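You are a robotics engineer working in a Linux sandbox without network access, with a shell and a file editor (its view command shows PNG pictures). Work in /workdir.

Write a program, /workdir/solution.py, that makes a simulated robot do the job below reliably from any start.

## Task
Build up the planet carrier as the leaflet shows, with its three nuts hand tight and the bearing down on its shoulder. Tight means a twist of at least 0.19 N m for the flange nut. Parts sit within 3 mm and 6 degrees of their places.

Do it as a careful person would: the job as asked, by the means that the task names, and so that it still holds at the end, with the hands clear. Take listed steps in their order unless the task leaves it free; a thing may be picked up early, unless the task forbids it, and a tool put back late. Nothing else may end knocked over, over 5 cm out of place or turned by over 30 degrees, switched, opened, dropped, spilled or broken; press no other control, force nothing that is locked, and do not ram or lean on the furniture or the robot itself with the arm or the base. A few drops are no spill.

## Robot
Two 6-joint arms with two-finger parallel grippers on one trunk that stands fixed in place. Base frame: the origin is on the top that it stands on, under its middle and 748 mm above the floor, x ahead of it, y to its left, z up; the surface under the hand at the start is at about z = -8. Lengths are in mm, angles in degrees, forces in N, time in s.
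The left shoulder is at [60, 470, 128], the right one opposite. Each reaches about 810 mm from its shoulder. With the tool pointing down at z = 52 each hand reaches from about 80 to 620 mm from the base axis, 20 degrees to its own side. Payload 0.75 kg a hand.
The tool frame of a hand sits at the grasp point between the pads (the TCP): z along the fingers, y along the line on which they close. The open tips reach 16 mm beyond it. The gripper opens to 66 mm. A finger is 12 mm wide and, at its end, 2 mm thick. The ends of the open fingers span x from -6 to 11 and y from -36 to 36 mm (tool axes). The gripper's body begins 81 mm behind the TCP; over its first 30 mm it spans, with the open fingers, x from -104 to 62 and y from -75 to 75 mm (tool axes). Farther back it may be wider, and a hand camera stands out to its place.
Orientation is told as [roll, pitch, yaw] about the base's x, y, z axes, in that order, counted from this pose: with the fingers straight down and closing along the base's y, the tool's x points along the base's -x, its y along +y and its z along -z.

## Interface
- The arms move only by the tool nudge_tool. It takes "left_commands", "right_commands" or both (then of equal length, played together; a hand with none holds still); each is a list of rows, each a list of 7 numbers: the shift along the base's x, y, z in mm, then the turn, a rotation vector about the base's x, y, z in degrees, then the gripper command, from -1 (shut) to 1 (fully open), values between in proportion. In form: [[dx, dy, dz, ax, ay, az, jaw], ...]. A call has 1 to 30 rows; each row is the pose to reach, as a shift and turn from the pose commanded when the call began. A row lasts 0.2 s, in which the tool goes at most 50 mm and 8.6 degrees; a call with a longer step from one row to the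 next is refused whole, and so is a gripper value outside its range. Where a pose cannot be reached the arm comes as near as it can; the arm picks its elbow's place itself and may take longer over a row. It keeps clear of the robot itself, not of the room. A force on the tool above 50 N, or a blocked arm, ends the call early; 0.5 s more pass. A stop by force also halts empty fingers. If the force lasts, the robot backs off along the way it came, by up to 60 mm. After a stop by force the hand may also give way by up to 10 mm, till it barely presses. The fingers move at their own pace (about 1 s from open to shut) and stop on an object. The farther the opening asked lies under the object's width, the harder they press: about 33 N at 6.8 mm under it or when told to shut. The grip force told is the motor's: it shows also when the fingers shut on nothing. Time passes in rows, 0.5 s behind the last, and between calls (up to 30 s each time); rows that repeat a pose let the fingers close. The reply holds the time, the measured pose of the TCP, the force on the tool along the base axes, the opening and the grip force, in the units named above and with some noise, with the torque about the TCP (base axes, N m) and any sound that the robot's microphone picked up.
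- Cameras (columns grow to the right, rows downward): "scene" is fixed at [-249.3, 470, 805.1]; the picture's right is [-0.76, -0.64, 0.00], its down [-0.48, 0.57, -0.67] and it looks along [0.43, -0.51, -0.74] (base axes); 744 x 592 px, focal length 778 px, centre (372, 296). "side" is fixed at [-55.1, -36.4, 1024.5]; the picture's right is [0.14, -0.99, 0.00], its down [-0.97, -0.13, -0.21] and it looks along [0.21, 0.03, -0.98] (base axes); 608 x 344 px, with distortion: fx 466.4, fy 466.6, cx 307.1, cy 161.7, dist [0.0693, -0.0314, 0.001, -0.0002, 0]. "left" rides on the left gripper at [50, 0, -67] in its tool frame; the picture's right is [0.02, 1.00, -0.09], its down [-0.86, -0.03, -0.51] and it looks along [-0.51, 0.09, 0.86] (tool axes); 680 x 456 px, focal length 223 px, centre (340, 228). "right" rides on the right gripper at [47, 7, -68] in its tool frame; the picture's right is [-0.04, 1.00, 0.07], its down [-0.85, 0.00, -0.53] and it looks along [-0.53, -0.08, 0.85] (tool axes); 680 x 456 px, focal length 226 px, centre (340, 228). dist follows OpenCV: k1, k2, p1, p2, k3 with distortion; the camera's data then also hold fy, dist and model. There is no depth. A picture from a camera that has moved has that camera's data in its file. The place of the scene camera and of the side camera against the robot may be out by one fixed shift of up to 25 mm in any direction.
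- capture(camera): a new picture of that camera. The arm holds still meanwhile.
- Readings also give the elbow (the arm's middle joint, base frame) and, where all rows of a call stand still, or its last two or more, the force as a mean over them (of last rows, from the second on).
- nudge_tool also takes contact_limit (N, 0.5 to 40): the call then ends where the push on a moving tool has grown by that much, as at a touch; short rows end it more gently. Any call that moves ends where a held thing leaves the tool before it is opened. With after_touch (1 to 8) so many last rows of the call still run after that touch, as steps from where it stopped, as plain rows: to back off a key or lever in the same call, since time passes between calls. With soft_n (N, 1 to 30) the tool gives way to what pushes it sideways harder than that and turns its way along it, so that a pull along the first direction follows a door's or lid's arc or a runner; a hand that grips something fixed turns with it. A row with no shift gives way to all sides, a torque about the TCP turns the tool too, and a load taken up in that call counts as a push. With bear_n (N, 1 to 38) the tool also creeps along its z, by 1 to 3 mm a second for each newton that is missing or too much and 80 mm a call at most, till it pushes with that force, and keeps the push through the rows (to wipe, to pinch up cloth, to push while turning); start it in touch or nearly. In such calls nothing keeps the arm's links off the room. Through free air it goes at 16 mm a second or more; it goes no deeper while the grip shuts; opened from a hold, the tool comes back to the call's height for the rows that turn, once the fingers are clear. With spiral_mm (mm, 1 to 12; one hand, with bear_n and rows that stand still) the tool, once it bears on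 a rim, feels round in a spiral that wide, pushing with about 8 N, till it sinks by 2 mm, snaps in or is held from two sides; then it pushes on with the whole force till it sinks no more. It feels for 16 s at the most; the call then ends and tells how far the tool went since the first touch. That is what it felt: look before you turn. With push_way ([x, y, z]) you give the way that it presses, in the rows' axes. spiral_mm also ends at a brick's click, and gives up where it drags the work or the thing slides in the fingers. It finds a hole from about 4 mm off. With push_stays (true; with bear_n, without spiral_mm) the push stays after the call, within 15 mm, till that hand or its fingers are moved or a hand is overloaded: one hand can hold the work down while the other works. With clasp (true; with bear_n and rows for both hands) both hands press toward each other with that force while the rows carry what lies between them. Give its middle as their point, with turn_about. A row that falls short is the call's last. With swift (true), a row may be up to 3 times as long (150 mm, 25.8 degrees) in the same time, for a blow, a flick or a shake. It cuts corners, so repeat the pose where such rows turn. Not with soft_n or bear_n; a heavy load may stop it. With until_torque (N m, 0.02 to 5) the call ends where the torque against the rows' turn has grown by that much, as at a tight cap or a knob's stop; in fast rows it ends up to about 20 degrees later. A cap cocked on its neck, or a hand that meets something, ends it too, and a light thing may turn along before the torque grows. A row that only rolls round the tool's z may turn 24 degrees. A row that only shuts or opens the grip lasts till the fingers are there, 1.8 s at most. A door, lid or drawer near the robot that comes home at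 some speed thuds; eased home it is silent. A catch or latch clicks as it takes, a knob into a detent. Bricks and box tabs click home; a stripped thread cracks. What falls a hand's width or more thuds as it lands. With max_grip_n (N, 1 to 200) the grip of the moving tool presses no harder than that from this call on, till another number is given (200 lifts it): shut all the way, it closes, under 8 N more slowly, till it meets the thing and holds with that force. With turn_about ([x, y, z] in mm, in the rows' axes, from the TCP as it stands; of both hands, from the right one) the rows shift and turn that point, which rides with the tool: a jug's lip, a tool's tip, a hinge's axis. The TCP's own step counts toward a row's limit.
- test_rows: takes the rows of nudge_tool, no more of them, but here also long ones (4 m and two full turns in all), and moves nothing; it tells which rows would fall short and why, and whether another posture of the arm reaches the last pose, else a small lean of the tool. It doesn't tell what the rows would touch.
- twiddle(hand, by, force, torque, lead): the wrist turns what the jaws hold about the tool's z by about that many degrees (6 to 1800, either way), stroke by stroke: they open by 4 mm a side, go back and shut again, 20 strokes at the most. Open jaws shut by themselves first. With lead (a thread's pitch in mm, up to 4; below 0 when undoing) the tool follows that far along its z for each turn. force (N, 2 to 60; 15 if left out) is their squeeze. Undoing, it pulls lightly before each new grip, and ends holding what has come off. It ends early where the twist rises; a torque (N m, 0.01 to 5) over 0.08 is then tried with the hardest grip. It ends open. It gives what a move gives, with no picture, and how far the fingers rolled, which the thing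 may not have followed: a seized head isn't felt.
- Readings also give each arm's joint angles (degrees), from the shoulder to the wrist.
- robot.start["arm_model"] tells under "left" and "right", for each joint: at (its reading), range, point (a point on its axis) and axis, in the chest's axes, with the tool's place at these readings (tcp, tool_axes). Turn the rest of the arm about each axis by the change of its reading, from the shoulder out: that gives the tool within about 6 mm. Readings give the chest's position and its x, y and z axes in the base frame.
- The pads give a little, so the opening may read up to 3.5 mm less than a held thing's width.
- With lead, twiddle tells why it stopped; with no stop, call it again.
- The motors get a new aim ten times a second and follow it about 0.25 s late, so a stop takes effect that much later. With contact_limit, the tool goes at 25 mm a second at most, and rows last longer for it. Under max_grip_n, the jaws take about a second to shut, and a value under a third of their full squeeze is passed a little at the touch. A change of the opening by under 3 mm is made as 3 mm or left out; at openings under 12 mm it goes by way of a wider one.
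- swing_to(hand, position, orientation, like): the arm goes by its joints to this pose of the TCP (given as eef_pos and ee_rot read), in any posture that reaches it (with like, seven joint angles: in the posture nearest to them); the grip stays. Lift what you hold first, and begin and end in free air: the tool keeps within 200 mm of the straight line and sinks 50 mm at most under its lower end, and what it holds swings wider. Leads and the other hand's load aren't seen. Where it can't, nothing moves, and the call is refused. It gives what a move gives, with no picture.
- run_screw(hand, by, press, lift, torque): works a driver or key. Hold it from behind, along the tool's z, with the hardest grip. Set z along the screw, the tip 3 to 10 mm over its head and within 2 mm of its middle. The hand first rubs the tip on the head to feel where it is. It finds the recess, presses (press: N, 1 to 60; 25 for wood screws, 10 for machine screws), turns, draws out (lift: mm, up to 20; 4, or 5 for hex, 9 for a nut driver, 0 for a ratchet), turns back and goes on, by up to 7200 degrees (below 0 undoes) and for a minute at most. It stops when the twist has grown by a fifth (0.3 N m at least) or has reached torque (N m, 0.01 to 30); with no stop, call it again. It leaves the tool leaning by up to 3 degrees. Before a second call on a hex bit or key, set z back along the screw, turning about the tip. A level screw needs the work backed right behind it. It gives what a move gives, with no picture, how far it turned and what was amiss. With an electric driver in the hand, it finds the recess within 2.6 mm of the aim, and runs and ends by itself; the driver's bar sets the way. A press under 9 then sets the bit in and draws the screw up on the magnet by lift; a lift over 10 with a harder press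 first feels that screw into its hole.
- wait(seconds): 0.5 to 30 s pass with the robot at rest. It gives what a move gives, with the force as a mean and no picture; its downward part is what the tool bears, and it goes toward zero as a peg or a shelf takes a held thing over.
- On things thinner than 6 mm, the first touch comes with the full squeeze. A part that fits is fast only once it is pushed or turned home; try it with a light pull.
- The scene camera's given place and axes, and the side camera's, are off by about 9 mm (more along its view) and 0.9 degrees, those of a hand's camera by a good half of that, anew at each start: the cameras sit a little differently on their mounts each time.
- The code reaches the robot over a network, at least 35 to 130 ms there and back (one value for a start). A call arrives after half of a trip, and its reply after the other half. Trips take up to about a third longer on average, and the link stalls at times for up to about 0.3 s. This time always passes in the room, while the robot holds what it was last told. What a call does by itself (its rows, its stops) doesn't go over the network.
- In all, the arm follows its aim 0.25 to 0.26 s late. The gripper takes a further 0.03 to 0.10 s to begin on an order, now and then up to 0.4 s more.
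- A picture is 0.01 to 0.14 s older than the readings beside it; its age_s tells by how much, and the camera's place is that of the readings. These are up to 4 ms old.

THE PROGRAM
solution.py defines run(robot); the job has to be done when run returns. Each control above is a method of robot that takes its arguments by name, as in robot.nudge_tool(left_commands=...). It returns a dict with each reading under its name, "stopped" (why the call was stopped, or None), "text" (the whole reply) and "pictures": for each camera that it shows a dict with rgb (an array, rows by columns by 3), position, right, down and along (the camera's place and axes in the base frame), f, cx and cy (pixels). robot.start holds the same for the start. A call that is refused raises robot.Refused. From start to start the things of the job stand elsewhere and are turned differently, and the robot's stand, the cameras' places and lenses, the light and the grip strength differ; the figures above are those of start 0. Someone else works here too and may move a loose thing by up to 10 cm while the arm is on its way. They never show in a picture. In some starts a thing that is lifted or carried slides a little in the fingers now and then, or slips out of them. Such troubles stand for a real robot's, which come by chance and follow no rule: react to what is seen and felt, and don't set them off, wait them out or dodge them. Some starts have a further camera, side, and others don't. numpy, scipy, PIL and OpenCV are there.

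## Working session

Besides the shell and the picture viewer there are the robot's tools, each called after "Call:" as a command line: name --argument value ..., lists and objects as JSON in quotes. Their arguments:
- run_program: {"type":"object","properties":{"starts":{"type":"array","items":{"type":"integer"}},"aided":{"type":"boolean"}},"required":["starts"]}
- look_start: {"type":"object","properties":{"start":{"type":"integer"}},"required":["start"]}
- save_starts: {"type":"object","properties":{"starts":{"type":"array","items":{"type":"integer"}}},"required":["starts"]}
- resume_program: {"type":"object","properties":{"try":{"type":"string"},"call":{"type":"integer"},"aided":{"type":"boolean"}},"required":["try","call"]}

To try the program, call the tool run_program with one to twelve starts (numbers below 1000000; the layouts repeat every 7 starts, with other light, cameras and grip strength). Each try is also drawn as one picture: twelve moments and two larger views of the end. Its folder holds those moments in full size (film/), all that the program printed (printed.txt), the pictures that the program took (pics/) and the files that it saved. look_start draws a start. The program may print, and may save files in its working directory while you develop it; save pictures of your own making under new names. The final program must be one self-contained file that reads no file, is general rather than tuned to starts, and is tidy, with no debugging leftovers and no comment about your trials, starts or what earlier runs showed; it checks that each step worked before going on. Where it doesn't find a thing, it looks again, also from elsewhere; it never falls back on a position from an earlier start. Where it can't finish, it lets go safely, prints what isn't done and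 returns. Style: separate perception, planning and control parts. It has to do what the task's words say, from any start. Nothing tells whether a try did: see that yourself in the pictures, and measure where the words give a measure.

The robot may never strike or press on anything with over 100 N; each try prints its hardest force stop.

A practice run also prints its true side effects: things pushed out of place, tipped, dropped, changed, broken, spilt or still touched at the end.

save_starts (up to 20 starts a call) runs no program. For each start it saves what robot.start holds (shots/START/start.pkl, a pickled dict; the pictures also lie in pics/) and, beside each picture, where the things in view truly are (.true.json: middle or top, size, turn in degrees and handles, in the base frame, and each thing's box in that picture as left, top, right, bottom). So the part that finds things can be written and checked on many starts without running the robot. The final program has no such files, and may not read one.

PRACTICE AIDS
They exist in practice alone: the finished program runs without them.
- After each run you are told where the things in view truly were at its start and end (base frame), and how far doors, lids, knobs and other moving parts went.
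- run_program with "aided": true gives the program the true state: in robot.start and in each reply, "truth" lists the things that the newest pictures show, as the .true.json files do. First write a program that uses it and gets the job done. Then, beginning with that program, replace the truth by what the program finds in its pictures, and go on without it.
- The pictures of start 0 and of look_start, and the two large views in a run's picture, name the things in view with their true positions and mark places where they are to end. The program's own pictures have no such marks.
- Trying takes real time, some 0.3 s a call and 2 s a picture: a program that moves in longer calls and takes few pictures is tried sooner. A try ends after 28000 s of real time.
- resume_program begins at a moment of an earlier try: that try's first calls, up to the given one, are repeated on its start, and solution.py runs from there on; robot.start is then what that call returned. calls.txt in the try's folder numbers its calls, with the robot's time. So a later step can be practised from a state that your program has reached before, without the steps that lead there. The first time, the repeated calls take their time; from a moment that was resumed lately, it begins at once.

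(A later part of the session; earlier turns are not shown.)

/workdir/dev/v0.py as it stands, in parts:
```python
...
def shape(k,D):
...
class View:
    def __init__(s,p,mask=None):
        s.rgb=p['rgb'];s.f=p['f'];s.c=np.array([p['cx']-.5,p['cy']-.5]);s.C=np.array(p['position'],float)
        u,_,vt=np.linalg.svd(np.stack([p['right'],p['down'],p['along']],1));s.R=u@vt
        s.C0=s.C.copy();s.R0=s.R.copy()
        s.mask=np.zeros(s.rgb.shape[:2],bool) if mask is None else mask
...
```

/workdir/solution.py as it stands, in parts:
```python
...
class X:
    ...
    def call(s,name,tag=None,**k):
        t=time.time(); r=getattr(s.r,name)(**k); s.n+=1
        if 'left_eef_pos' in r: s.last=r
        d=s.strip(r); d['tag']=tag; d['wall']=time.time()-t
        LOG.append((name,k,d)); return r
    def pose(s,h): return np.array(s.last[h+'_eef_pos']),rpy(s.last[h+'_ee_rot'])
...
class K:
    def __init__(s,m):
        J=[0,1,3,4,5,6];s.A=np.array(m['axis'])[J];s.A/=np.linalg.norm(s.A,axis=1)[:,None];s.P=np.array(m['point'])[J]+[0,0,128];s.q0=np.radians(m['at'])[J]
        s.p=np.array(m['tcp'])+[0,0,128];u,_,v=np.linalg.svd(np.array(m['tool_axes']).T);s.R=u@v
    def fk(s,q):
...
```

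View /workdir/tmp/a.png

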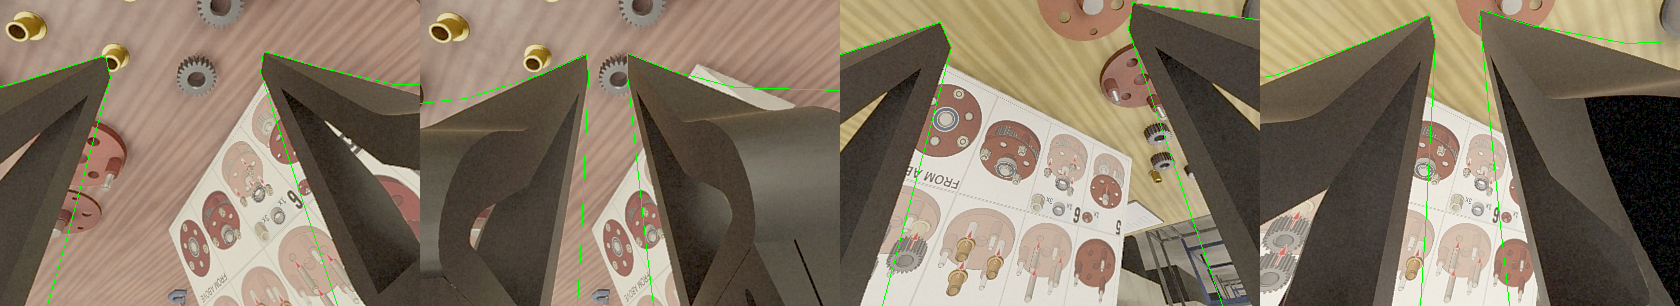

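```bash
cd /workdir
mkdir -p src && cat > src/00_head.py <<'E'
"""Builds up the planet carrier: pins, bushes, gears, cover, bearing and nuts.

The file has these parts: geometry, the parts' shapes, kinematics, perception, planning, control
and the job itself.  Lengths are in mm and angles in radians unless a name says otherwise.
"""
import itertools

import cv2
import numpy as np

DEG = np.pi / 180
HANDS = ("left", "right")
UP = np.array([0.0, 0.0, 1.0])


# ==================================================================================================
# Geometry
# ==================================================================================================

def rotation(vector):
    return cv2.Rodrigues(np.asarray(vector, float))[0]


def rotation_vector(matrix):
    return cv2.Rodrigues(np.asarray(matrix, float))[0].ravel()


def unit(vector):
    return vector / np.linalg.norm(vector, axis=-1, keepdims=True)


def heading(angle):
    return np.array([np.cos(angle), np.sin(angle), 0.0])


def azimuth(vector):
    return np.arctan2(vector[1], vector[0])


def wrap(angle, period=2 * np.pi):
    return (angle + period / 2) % period - period / 2


def apart(a, b):
    """Distance as seen from above."""
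    return np.linalg.norm((np.asarray(a) - b)[..., :2], axis=-1)


def swing(axes, pivots, point):
    """Shift of `point` and turn (6 rows) for a unit turn about each axis through its pivot."""
    return np.vstack([np.cross(axes, point - pivots).T, np.transpose(axes)])


def slide(directions):
    """Shift and turn (6 rows) for a unit shift along each direction."""
    return np.vstack([np.transpose(directions), np.zeros((3, len(directions)))])


class Pose:
    """A rigid placement: rotation matrix R and position p."""

    def __init__(self, R, p):
        self.R = np.array(R, float)
        self.p = np.array(p, float)

    @staticmethod
    def upright(p, yaw=0.0):
        return Pose(rotation(UP * yaw), p)

    def __matmul__(self, other):
        return Pose(self.R @ other.R, self.apply(other.p))

    def apply(self, points):
        return np.asarray(points, float) @ self.R.T + self.p

    def inverse(self):
        return Pose(self.R.T, -self.R.T @ self.p)

    def shifted(self, shift):
        return Pose(self.R, self.p + shift)

    def stepped(self, step):
        """Shifted by step[:3] and turned about its own origin by step[3:]."""
        return Pose(rotation(step[3:]) @ self.R, self.p + step[:3])

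    def step_to(self, other):
        return np.r_[other.p - self.p, rotation_vector(other.R @ self.R.T)]

    @property
    def yaw(self):
        return azimuth(self.R[:, 0])

    @property
    def tilt(self):
        return np.arccos(np.clip(self.R[2, 2], -1, 1))


E
cat > src/10_shapes.py <<'E'
# ==================================================================================================
# Shapes of the parts and of the gripper
# ==================================================================================================

PIN_CIRCLE = 41.35
STUD_CIRCLE = 52.37
PLATE_TOP = 13.1
POST_TOP = 38.6
STUD_TOP = 61.0
FLANGE_TOP = 1.5
COVER_TOP = 5.0
SHOULDER_TOP = 20.3
NUT_FLATS = 17.6


def ring(radius, z, count, centre=(0.0, 0.0)):
    """Points and tangents of a level circle."""
    angle = (np.arange(count) + 0.5) * 2 * np.pi / count
    outward = np.c_[np.cos(angle), np.sin(angle), np.zeros(count)]
    return np.r_[centre, z] + radius * outward, np.cross(UP, outward)


def polygon(radii, degrees, z, fractions):
    """Points and tangents of a level polygon whose corners are given in polar form."""
    corners = np.c_[radii * np.cos(degrees * DEG), radii * np.sin(degrees * DEG), z + 0 * degrees]
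    sides = np.roll(corners, -1, axis=0) - corners
    return (np.vstack([corners + sides * f for f in fractions]),
            np.vstack([unit(sides)] * len(fractions)))


def three(radius, degrees):
    return [radius * heading((degrees + 120 * i) * DEG)[:2] for i in range(3)]


PIN_PLACES = three(PIN_CIRCLE, 0)
STUD_PLACES = three(STUD_CIRCLE, 60)


class Shape:
    """A kind of part at nominal size, with its origin in the middle of its foot.

    rims:   its sharp edges, as points with tangents
    solids: upright cylinders (x, y, radius, bottom, top) that make up its body
    marks:  rings (radius, height, weight) by which it is spotted; a negative weight means teeth
    period: the turn after which it looks the same, None if it is round
    """

    def __init__(self, name, rims, solids, marks, period=None, smooth=True):
        self.name, self.rims, self.marks, self.period = name, rims, marks, period
        self.solids = np.array(solids, float)
        self.walls = [s for s in self.solids if smooth and s[4] - s[3] > 14]
        self.radius = self.solids[:, 2].max()
        self.height = self.solids[:, 4].max()

    def outline(self, eye):
        """Points and tangents of the rims and of the walls' silhouettes as seen from `eye`."""
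        curves = list(self.rims)
        for x, y, radius, bottom, top in self.walls:
            toward = eye[:2] - (x, y)
            if np.hypot(*toward) < 1.5 * radius:
                continue
            levels = np.outer(bottom + (top - bottom) * np.linspace(0.1, 0.9, 8), UP)
            for side in (1, -1):
                angle = azimuth(toward) + side * np.arccos(radius / np.hypot(*toward))
                curves.append((levels + (x, y, 0) + radius * heading(angle), np.tile(UP, (8, 1))))
        return np.vstack([c[0] for c in curves]), np.vstack([c[1] for c in curves])

    def hides(self, points, eye, margin):
        """Which points lie behind or inside the body, grown by `margin`, as seen from `eye`."""
        x, y, radius, bottom, top = self.solids.T
        ray = eye - points
        rise = np.where(np.abs(ray[:, 2:]) < 1e-6, 1e-6, ray[:, 2:])
        low = np.clip((bottom - margin - points[:, 2:]) / rise, 0, 1)
        high = np.clip((top + margin - points[:, 2:]) / rise, 0, 1)
        first, last = np.minimum(low, high), np.maximum(low, high)
        dx, dy = x - points[:, :1], y - points[:, 1:2]
        run = ray[:, :1] ** 2 + ray[:, 1:2] ** 2 + 1e-9
        nearest = np.clip((dx * ray[:, :1] + dy * ray[:, 1:2]) / run, first, last)
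        miss = np.hypot(dx - nearest * ray[:, :1], dy - nearest * ray[:, 1:2])
        return ((last > first) & (miss < radius + margin)).any(axis=1)


CARRIER = Shape(
    "carrier",
    [ring(66, PLATE_TOP, 120), ring(66, 0, 120), ring(12.45, PLATE_TOP, 32)]
    + [ring(8.62, PLATE_TOP, 24, c) for c in PIN_PLACES]
    + [ring(r, z, n, c) for c in STUD_PLACES
       for r, z, n in ((9.96, PLATE_TOP, 24), (9.96, POST_TOP, 24), (4.22, 60.76, 16))],
    [(0, 0, 66, 0, PLATE_TOP)]
    + [(*c, 9.96, PLATE_TOP, POST_TOP) for c in STUD_PLACES]
    + [(*c, 5.15, POST_TOP, 60.76) for c in STUD_PLACES],
    [(66, PLATE_TOP, 2), (12.45, PLATE_TOP, 1)], period=120 * DEG)
COVER = Shape(
    "cover",
    [ring(65.18, COVER_TOP, 120), ring(65.18, 0, 120), ring(15.85, COVER_TOP, 36),
     ring(15.85, SHOULDER_TOP, 36), ring(12.6, 37.3, 36)]
    + [ring(8.39, COVER_TOP, 24, c) for c in PIN_PLACES]
    + [ring(5.39, COVER_TOP, 20, c) for c in STUD_PLACES],
    [(0, 0, 65.18, 0, COVER_TOP), (0, 0, 15.85, COVER_TOP, SHOULDER_TOP),
     (0, 0, 12.4, SHOULDER_TOP, 37.3)],
    [(65.18, COVER_TOP, 2), (12.4, 37.3, 1)], period=120 * DEG)
PIN = Shape(
    "pin", [ring(7.63, 42.2, 24), ring(7.69, 0.5, 24)], [(0, 0, 7.69, 0, 42.2)], [(7.5, 42.2, 1)])
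BUSH = Shape(
    "bush", [ring(10.5, 23.9, 32), ring(7.6, 23.9, 24), ring(16.18, FLANGE_TOP, 40)],
    [(0, 0, 16.18, 0, FLANGE_TOP), (0, 0, 10.54, FLANGE_TOP, 23.9)],
    [(10.5, 23.9, 1), (7.6, 23.9, 1), (16.18, FLANGE_TOP, 1)])
GEAR = Shape(
    "gear",
    [ring(10.8, 21.0, 32),
     polygon(np.tile([21.0, 24.94, 24.94, 21.0], 24),
             np.add.outer(np.arange(24) * 15.0, [-4.6, -1.7, 1.7, 4.6]).ravel(), 21.0, [0.5])],
    [(0, 0, 24.94, 0, 21.0)], [(10.8, 21.0, 1), (22.6, 21.0, -1)], period=15 * DEG, smooth=False)
BEARING = Shape(
    "bearing", [ring(r, 11.75, 40) for r in (23.37, 19.98, 16.09, 12.46)] + [ring(23.37, 0, 40)],
    [(0, 0, 23.37, 0, 11.75)], [(r, 11.75, 1) for r in (23.37, 19.98, 16.09, 12.46)])
NUT = Shape(
    "nut",
    [ring(4.84, 12.65, 20), ring(11.0, 1.1, 32),
     polygon(NUT_FLATS / np.sqrt(3), np.arange(6) * 60.0, 12.65, [0.2, 0.4, 0.6, 0.8])],
    [(0, 0, 11.0, 0, 1.1), (0, 0, 10.1, 1.1, 12.65)],
    [(4.84, 12.65, 1), (9.3, 12.65, 1), (11.0, 1.1, 0.5)], period=60 * DEG)

KIT = {CARRIER: 1, COVER: 1, BEARING: 1, GEAR: 3, BUSH: 3, NUT: 3, PIN: 3}

# One finger's silhouette in the hand's own camera, in tool axes, y counted from its pad.
FINGER = np.array([(22, 70, -52), (18, 50, -30), (14, 27, -21), (13.9, 11.59, -10),
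                   (8.89, 0.37, 15.1), (8.89, 0, 15.1), (-1.26, 0, 15.1), (-21.35, 5.62, -40),
                   (-43.3, 11.75, -100), (-43.3, 150, -100), (22, 150, -52)], float)
FINGER_EDGES = ((3, 4, 14), (5, 6, 5), (6, 7, 20))
FINGER_TIP = 16.0


def fingers(opening):
    return [(FINGER + (0, opening / 2, 0)) * (1, side, 1) for side in (1, -1)]


class Part:
    """One part: its shape, its pose and the kit's size against the nominal one."""

    def __init__(self, shape, pose, scale):
        self.shape, self.pose, self.scale = shape, pose, scale

    def at(self, pose):
        return Part(self.shape, pose, self.scale)

    def local(self, points):
        return self.pose.inverse().apply(points) / self.scale

    def point(self, local):
        return self.pose.apply(np.multiply(local, self.scale))

    def hides(self, points, eye, margin):
        return self.shape.hides(self.local(points), self.local(eye), margin)

    @property
    def radius(self):
        return self.shape.radius * self.scale

    @property
    def height(self):
        return self.shape.height * self.scale


E
cat > src/20_kin.py <<'E'
# ==================================================================================================
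# Kinematics
# ==================================================================================================

MOVING_JOINTS = [0, 1, 3, 4, 5, 6]
FINGERS_DOWN = np.diag([-1.0, 1.0, -1.0])


def tool_pose(position, yaw, lean=0.0, roll=0.0):
    """The tool pointing down; with a positive lean its top tips away from its camera's side."""
    turn = rotation(UP * yaw) @ rotation((0, lean, 0)) @ rotation((roll, 0, 0))
    return Pose(turn @ FINGERS_DOWN, position)


def read_tool(reply, hand):
    roll, pitch, yaw = np.radians(reply[hand + "_ee_rot"])
    return tool_pose(reply[hand + "_eef_pos"], yaw, pitch, roll)


def read_camera(picture):
    axes = np.column_stack([picture["right"], picture["down"], picture["along"]])
    return Pose(rotation(rotation_vector(axes)), picture["position"])


class Chain:
    """One arm: where its motors say that the tool is, and where it truly is.

    `errors` holds the difference: six joint zeros, the base's shift and turn, three link lengths,
    and the camera's shift and turn on the tool.
    """

    ERROR_SPREAD = np.repeat([0.4 * DEG, 2.5 * DEG, 3.0, 0.3 * DEG, 0.5, 5.0, 0.4 * DEG], 3)

    def __init__(self, model, chest):
        self.axes = unit(np.array(model["axis"])[MOVING_JOINTS])
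        self.pivots = np.array(model["point"])[MOVING_JOINTS] + chest
        self.rest = np.radians(model["at"])[MOVING_JOINTS]
        self.limits = np.radians(model["range"])[MOVING_JOINTS]
        self.rest_tool = Pose(rotation(rotation_vector(np.transpose(model["tool_axes"]))),
                              np.add(model["tcp"], chest))
        self.shoulder = self.pivots[1]
        self.errors = np.zeros(len(self.ERROR_SPREAD))
        self.told_mount = None

    def _links(self, q):
        placed, axes, pivots = Pose.upright((0, 0, 0)), [], []
        for axis, pivot, angle in zip(self.axes, self.pivots, q - self.rest):
            axes.append(placed.R @ axis)
            pivots.append(placed.apply(pivot))
            turn = rotation(axis * angle)
            placed = placed @ Pose(turn, pivot - turn @ pivot)
        return placed @ self.rest_tool, np.array(axes), np.array(pivots)

    @staticmethod
    def _link_ways(tool, pivots):
        return unit(np.array([pivots[2] - pivots[1], pivots[4] - pivots[2], tool.p - pivots[4]]))

    def told_tool(self, q):
        return self._links(q)[0]

    def tool(self, q):
        tool, _, pivots = self._links(q + self.errors[:6])
        turn = rotation(self.errors[9:12])
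        base = Pose(turn, self.errors[6:9] + self.shoulder - turn @ self.shoulder)
        return base @ tool.shifted(self.errors[12:15] @ self._link_ways(tool, pivots))

    def mount(self):
        return self.told_mount.stepped(self.errors[15:])

    def jacobian(self, q, point):
        _, axes, pivots = self._links(q + self.errors[:6])
        return swing(axes, pivots + self.errors[6:9], point)

    def error_jacobian(self, q):
        """How the camera shifts and turns with each of the errors."""
        tool, axes, pivots = self._links(q + self.errors[:6])
        eye = tool.apply(self.mount().p)
        return np.hstack([swing(axes, pivots, eye), slide(np.eye(3)),
                          swing(np.eye(3), self.shoulder, eye), slide(self._link_ways(tool, pivots)),
                          slide(tool.R.T), swing(tool.R.T, eye, eye)])

    def joints_of(self, told, angles):
        """Joint angles, sharpened by the tool's pose as read."""
        tool, axes, pivots = self._links(angles)
        weight = np.repeat([1.0, 1 / DEG], 3)
        rows = np.vstack([swing(axes, pivots, tool.p) * weight[:, None], np.eye(6) / DEG])
        wanted = np.r_[tool.step_to(told) * weight, np.zeros(6)]
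        return angles + np.linalg.lstsq(rows, wanted, rcond=None)[0]

    def solve(self, goal, seed=None):
        """Joint angles that truly put the tool at `goal`, or None if there are none."""
        q = self._first_guess(goal) if seed is None else seed.copy()
        for _ in range(25):
            tool = self.tool(q)
            miss = tool.step_to(goal)
            if np.abs(miss[:3]).max() < 0.02 and np.abs(miss[3:]).max() < 0.01 * DEG:
                within = (q > self.limits[:, 0] + 3 * DEG) & (q < self.limits[:, 1] - 3 * DEG)
                return q if within.all() else None
            step = np.linalg.lstsq(self.jacobian(q, tool.p), miss, rcond=None)[0]
            q = q + step / max(1.0, np.abs(step).max() / 0.4)
            q[5] = wrap(q[5])
        return None

    def _first_guess(self, goal):
        q = np.radians([0.0, 10.0, 100.0, 0.0, 70.0, 0.0])
        swung = azimuth(goal.p - self.shoulder) - azimuth(self.told_tool(q).p - self.shoulder)
        q[0] = wrap(swung) * self.axes[0, 2]
        tool, axes, _ = self._links(q)
        q[5] = wrap(goal.yaw - tool.yaw) * np.sign(axes[5, 2])
        return q


E
cat > src/30_vision.py <<'E'
# ==================================================================================================
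# Perception: edges in the hands' pictures
# ==================================================================================================

OPPONENT_COLOURS = np.float32([[0.33, 0.34, 0.33], [1, -1, 0], [0.5, 0.5, -1]])
FAINT_EDGE = 0.04


def sample(image, pixels):
    """The image at an array of pixel positions."""
    grid = pixels.reshape(len(pixels), -1, 2).astype(np.float32)
    values = cv2.remap(image, grid[..., 0], grid[..., 1], cv2.INTER_LINEAR,
                       borderMode=cv2.BORDER_REPLICATE)
    return values.reshape(pixels.shape[:-1] + image.shape[2:])


def edge_field(image, faint):
    """Each pixel's edge direction as a vector at the doubled angle, of length 1 where clear."""
    gx, gy = cv2.Sobel(image, cv2.CV_32F, 1, 0) / 8, cv2.Sobel(image, cv2.CV_32F, 0, 1) / 8
    xx, yy, xy = (np.einsum("ijk,ijk->ij", a, b) for a, b in ((gx, gx), (gy, gy), (gx, gy)))
    return np.dstack([xx - yy, 2 * xy]) / (xx + yy + faint ** 2)[..., None]


def doubled(normals):
    x, y = normals[..., 0], normals[..., 1]
    return np.stack([x * x - y * y, 2 * x * y], axis=-1)


class View:
    """A picture from a hand's camera, with the joint angles at which it was taken."""

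    def __init__(self, picture, chain, q, opening):
        self.chain, self.q, self.opening = chain, q, opening
        self.focal = picture["f"]
        self.centre = np.array([picture["cx"], picture["cy"]]) - 0.5
        smooth = cv2.GaussianBlur(np.asarray(picture["rgb"], np.float32), (0, 0), 0.6)
        self.image = cv2.transform(np.log(smooth + 20), OPPONENT_COLOURS)
        self.field = cv2.GaussianBlur(edge_field(self.image, 0.03), (0, 0), 1.0)
        self.update()

    def update(self, nudge=np.zeros(6)):
        """Places the camera and masks the fingers by the arm's present calibration."""
        self.tool = self.chain.tool(self.q)
        self.camera = (self.tool @ self.chain.mount()).stepped(nudge)
        covered = np.zeros(self.image.shape[:2], np.uint8)
        for finger in fingers(self.opening):
            corners = np.clip(self.project(finger, self.chain.mount()), -20000, 20000)
            cv2.fillPoly(covered, [np.round(corners).astype(np.int32)], 1)
        covered[[0, -1]] = covered[:, [0, -1]] = 1
        self.free = 1 - cv2.dilate(covered, np.ones((7, 7), np.uint8))

    def project(self, points, camera=None):
        seen = (camera or self.camera).inverse().apply(points)
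        return self.centre + self.focal * seen[..., :2] / np.maximum(seen[..., 2:], 0.1)

    def normals(self, points, tangents, camera=None):
        along = self.project(points + 0.1 * tangents, camera) - self.project(points, camera)
        return unit(np.c_[-along[:, 1], along[:, 0]] + 1e-12)

    def gradient(self, points, normals, camera=None):
        """Pixels that each edge point moves along its normal per mm of shift."""
        camera = camera or self.camera
        seen = camera.inverse().apply(points)
        depthwise = -(normals * seen[:, :2]).sum(axis=1) / seen[:, 2]
        return (self.focal / seen[:, 2:] * np.c_[normals, depthwise]) @ camera.R.T

    def edges_of(self, part, others=()):
        """The part's edge points that this view shows, and their normals in the picture."""
        eye = self.camera.p
        points, tangents = part.shape.outline(part.local(eye))
        points, tangents = part.point(points), tangents @ part.pose.R.T
        shown = (sample(self.free, self.project(points)) > 0) & ~part.hides(points, eye, -0.05)
        for other in others:
            if other is not part and apart(other.pose.p, part.pose.p) < 160:
                shown &= ~other.hides(points, eye, 1.0)
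        return points[shown], self.normals(points[shown], tangents[shown])

    def _profiles(self, pixels, normals, reach):
        steps = np.arange(-reach - 0.5, reach + 0.51, 0.5)
        line = pixels[:, None] + normals[:, None] * steps[:, None]
        aside = 0.6 * np.c_[-normals[:, 1], normals[:, 0]][:, None]
        one, two = sample(self.image, line + aside), sample(self.image, line - aside)
        mean = (one + two) / 2
        across = np.linalg.norm(mean[:, 2:] - mean[:, :-2], axis=2)
        return steps[1:-1], across, np.linalg.norm(one - two, axis=2)[:, 1:-1] / 1.2

    def nearest_edges(self, pixels, normals, spread):
        """How far along each normal the picture has an edge, and how much that counts."""
        steps, across, along = self._profiles(pixels, normals, np.ceil(2 * spread + 1))
        clear = np.maximum(across - along, 0)[:, 1:-1]
        clear *= (across[:, 1:-1] >= across[:, 2:]) & (across[:, 1:-1] > across[:, :-2])
        best = (clear * np.exp(-0.5 * (steps[1:-1] / (1.5 * spread)) ** 2)).argmax(axis=1)
        rows = np.arange(len(best))
        before, peak, after = (across[rows, best + i] for i in range(3))
        between = np.clip((after - before) / np.maximum(2 * peak - before - after, 1e-6), -1, 1)
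        offset, strength = steps[best + 1] + 0.25 * between, clear[rows, best] ** 2
        return offset, strength / (strength + FAINT_EDGE ** 2) / (1 + (offset / spread) ** 2)

    def evidence(self, part, others=()):
        """For each shown edge point: 1 if the picture has that edge, about 0 if not."""
        points, normals = self.edges_of(part, others)
        if len(points) < 8:
            return np.zeros(0)
        _, across, along = self._profiles(self.project(points), normals, 0.5)
        return ((across ** 2 - along ** 2) / (across ** 2 + along ** 2 + FAINT_EDGE ** 2)).mean(1)

    def match(self, part, others, spread):
        """Edge points, their gradients, the offsets to the picture's edges and the weights."""
        points, normals = self.edges_of(part, others)
        if len(points) < 8:
            return None
        offset, weight = self.nearest_edges(self.project(points), normals, spread)
        crowding = np.minimum(1, 130 / np.linalg.norm(points - self.camera.p, axis=1))
        return points, self.gradient(points, normals), offset, weight * crowding

    def from_above(self, corner, size, z, pitch):
        """The edge field on the level plane z, with `pitch` mm a pixel, and where it is valid."""
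        lens = np.array([[self.focal, 0, self.centre[0]], [0, self.focal, self.centre[1]], UP])
        origin = np.r_[corner, z] - self.camera.p
        warp = lens @ self.camera.R.T @ np.column_stack([(pitch, 0, 0), (0, pitch, 0), origin])
        flags = cv2.INTER_LINEAR | cv2.WARP_INVERSE_MAP
        plane = cv2.warpPerspective(self.image, warp, size, flags=flags)
        x, y = origin[0] + pitch * np.arange(size[0]), origin[1] + pitch * np.arange(size[1])
        steep = np.add.outer(y * y, x * x) < (1.2 * origin[2]) ** 2
        valid = np.float32(cv2.warpPerspective(self.free, warp, size, flags=flags) * steep)
        return edge_field(plane, 0.03) * valid[..., None], valid


# ==================================================================================================
# Perception: finding and measuring parts
# ==================================================================================================

ON_TABLE = np.array([30.0, 30.0, 0.3, 0.1 * DEG, 0.1 * DEG, 1.0])


def agreement(part, views, others=()):
    """How well the pictures bear out a part at its pose: about 0.6 if it is there, 0 if not."""
    values = np.concatenate([view.evidence(part, others) for view in views])
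    return values.sum() / (len(values) + 4)


def align(part, views, others, shifts, turns=(0.0,)):
    """The part under that one of the shifts and turns about its axis which fits best."""
    best, best_score = part, -np.inf
    for turn in turns:
        turned = part.at(part.pose @ Pose.upright((0, 0, 0), turn))
        scores, count = np.zeros(len(shifts)), 4
        for view in views:
            points, normals = view.edges_of(turned, others)
            if len(points) >= 8:
                field = sample(view.field, view.project(points + shifts[:, None]))
                scores += np.einsum("ijk,jk->i", field, doubled(normals))
                count += len(points)
        scores = scores / count - 1e-4 * np.linalg.norm(shifts, axis=1)
        if scores.max() > best_score:
            best, best_score = turned.at(turned.pose.shifted(shifts[scores.argmax()])), scores.max()
    return best


def level_shifts(reach, pitch=1.0):
    steps = np.arange(-reach, reach + pitch / 2, pitch)
    return np.array([(x, y, 0.0) for x in steps for y in steps])


def all_turns(shape):
    if shape.period is None:
        return (0.0,)
    return np.arange(-shape.period / 2, shape.period / 2, max(1.1 / shape.radius, 2.5 * DEG))


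def fit(part, views, others=(), spread=ON_TABLE, expected=None, axes=np.eye(3),
        blurs=(2.0, 1.5, 1.0, 1.0)):
    """The part moved onto the pictures' edges, within `spread` (along `axes`) of `expected`."""
    expected = expected or part.pose
    basis = np.kron(np.eye(2), axes)
    prior = basis @ np.diag(np.asarray(spread) ** -2.0) @ basis.T
    for blur in blurs:
        normal, right = prior.copy(), prior @ part.pose.step_to(expected)
        for view in views:
            matched = view.match(part, others, blur)
            if matched:
                points, gradient, offset, weight = matched
                rows = np.c_[gradient, np.cross(points - part.pose.p, gradient)]
                normal += rows.T @ (rows * weight[:, None])
                right += rows.T @ (offset * weight)
        part = part.at(part.pose.stepped(np.linalg.solve(normal, right)))
    return part


def locate(part, views, others=(), reach=4.0):
    """An upright part, measured anew near where it was, and how well the pictures bear it out."""
    others = [other for other in others if other is not part]
    part = align(part, views, others, level_shifts(reach), all_turns(part.shape))
    part = fit(part, views, others)
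    return part, agreement(part, views, others)


def ring_response(view, shape, scale, table, corner, size, pitch):
    """For each place on the table: the weighted sum of how well the shape's marks show there."""
    response, shown = 0.0, 0.0
    total = sum(abs(weight) for _, _, weight in shape.marks)
    for height in {mark[1] for mark in shape.marks}:
        field, valid = view.from_above(corner, size, table + height * scale, pitch)
        marks = [(r * scale / pitch, w / total) for r, z, w in shape.marks if z == height]
        steps = np.arange(-int(max(marks)[0]) - 3, int(max(marks)[0]) + 4)
        offsets = np.stack(np.meshgrid(steps, steps), axis=-1) + 1e-9
        bands = [np.exp(-0.5 * ((np.linalg.norm(offsets, axis=2) - r) / 0.7) ** 2) for r, _ in marks]
        bands = np.float32(sum(w * band / band.sum() for band, (_, w) in zip(bands, marks)))
        kernel = np.float32(doubled(unit(offsets))) * bands[..., None]
        response += sum(cv2.filter2D(field[..., i], -1, kernel[..., i]) for i in (0, 1))
        shown += cv2.filter2D(valid, -1, np.abs(bands))
    return cv2.dilate(response, np.ones((3, 3), np.uint8)), shown


def spot(shape, views, scale, table, area, count, pitch=1.0):
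    """The `count` places in an area (x, y, x, y) where the shape most seems to stand."""
    margin = shape.radius * scale + 4
    corner = np.subtract(area[:2], margin)
    size = tuple(int(n) for n in (np.add(area[2:], margin) - corner) / pitch)
    response, shown = 0.0, 0.0
    for view in views:
        one, seen = ring_response(view, shape, scale, table, corner, size, pitch)
        response, shown = response + one, shown + seen
    score = cv2.GaussianBlur(response / (shown + 0.4), (0, 0), 0.8)
    rows, columns = np.nonzero((score >= cv2.dilate(score, np.ones((11, 11), np.uint8)))
                               & (score > 0.05))
    best = np.argsort(-score[rows, columns])[:count]
    return [Part(shape, Pose.upright(np.r_[corner + pitch * np.array([x, y]), table]), scale)
            for x, y in zip(columns[best], rows[best])]


E
```

```text
(no output)
```

```bash
cd /workdir && ls -la . src dev tmp runs | head -120
```

```text
.:
total 48
drwxr-xr-x  9 agent agent 4096 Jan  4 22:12 .
drwxr-xr-x 22 root  root  4096 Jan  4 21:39 ..
drwxr-xr-x  2 agent agent 4096 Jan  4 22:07 dev
drwxr-xr-x  2 agent agent 4096 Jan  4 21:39 pics
drwxr-xr-x 10 agent agent 4096 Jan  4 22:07 runs
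drwxr-xr-x 22 agent agent 4096 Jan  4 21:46 shots
-rw-r--r--  1 agent agent 4385 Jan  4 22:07 solution.py
drwxr-xr-x  2 agent agent 4096 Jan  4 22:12 src
drwxr-xr-x  3 agent agent 4096 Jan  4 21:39 start0
drwxr-xr-x  2 agent agent 4096 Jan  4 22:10 tmp

dev:
total 48
drwxr-xr-x 2 agent agent 4096 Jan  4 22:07 .
drwxr-xr-x 9 agent agent 4096 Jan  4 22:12 ..
-rw-r--r-- 1 agent agent  512 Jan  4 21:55 data.py
-rw-r--r-- 1 agent agent 1431 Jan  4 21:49 e1.py
-rw-r--r-- 1 agent agent 1631 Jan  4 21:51 e2.py
-rw-r--r-- 1 agent agent 1816 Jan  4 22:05 e3.py
-rw-r--r-- 1 agent agent 1463 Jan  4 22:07 e4.py
-rw-r--r-- 1 agent agent  573 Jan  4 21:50 mont.py
-rw-r--r-- 1 agent agent 6329 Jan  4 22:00 v0.py
-rw-r--r-- 1 agent agent 2004 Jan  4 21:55 xbase.py
-rw-r--r-- 1 agent agent  918 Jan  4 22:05 xkin.py

runs:
total 40
drwxr-xr-x 10 agent agent 4096 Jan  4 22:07 .
drwxr-xr-x  9 agent agent 4096 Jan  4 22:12 ..
drwxr-xr-x  3 agent agent 4096 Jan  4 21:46 002_start1
drwxr-xr-x  4 agent agent 4096 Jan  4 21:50 003_start0
drwxr-xr-x  4 agent agent 4096 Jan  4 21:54 004_start0
drwxr-xr-x  4 agent agent 4096 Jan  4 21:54 004_start12
drwxr-xr-x  4 agent agent 4096 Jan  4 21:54 004_start3
drwxr-xr-x  4 agent agent 4096 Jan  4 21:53 004_start4
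drwxr-xr-x  4 agent agent 4096 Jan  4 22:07 005_start3
drwxr-xr-x  4 agent agent 4096 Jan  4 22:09 006_start3

src:
total 40
drwxr-xr-x 2 agent agent  4096 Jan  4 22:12 .
drwxr-xr-x 9 agent agent  4096 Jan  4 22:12 ..
-rw-r--r-- 1 agent agent  2667 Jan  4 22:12 00_head.py
-rw-r--r-- 1 agent agent  7085 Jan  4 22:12 10_shapes.py
-rw-r--r-- 1 agent agent  4948 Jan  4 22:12 20_kin.py
-rw-r--r-- 1 agent agent 12015 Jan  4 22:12 30_vision.py

tmp:
total 505248
drwxr-xr-x 2 agent agent      4096 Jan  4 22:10 .
drwxr-xr-x 9 agent agent      4096 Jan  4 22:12 ..
-rw-r--r-- 1 agent agent    898977 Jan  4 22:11 a.png
-rw-r--r-- 1 agent agent       515 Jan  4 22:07 a.py
-rw-r--r-- 1 agent agent 253521685 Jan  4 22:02 all.pkl
-rw-r--r-- 1 agent agent 253676036 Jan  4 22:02 all2.pkl
-rw-r--r-- 1 agent agent    737841 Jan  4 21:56 b.png
-rw-r--r-- 1 agent agent      2866 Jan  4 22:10 fing.py
-rw-r--r-- 1 agent agent      2915 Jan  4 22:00 fit1.py
-rw-r--r-- 1 agent agent      2827 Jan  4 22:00 fit2.py
-rw-r--r-- 1 agent agent      3317 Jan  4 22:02 fit3.py
-rw-r--r-- 1 agent agent       853 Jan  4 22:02 fit4.py
-rw-r--r-- 1 agent agent      3066 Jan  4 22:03 fit5.py
-rw-r--r-- 1 agent agent   2909059 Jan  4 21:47 m0.png
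-rw-r--r-- 1 agent agent   2919169 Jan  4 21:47 m1.png
-rw-r--r-- 1 agent agent   2646223 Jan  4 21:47 m2.png
-rw-r--r-- 1 agent agent       974 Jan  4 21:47 survey.py
```

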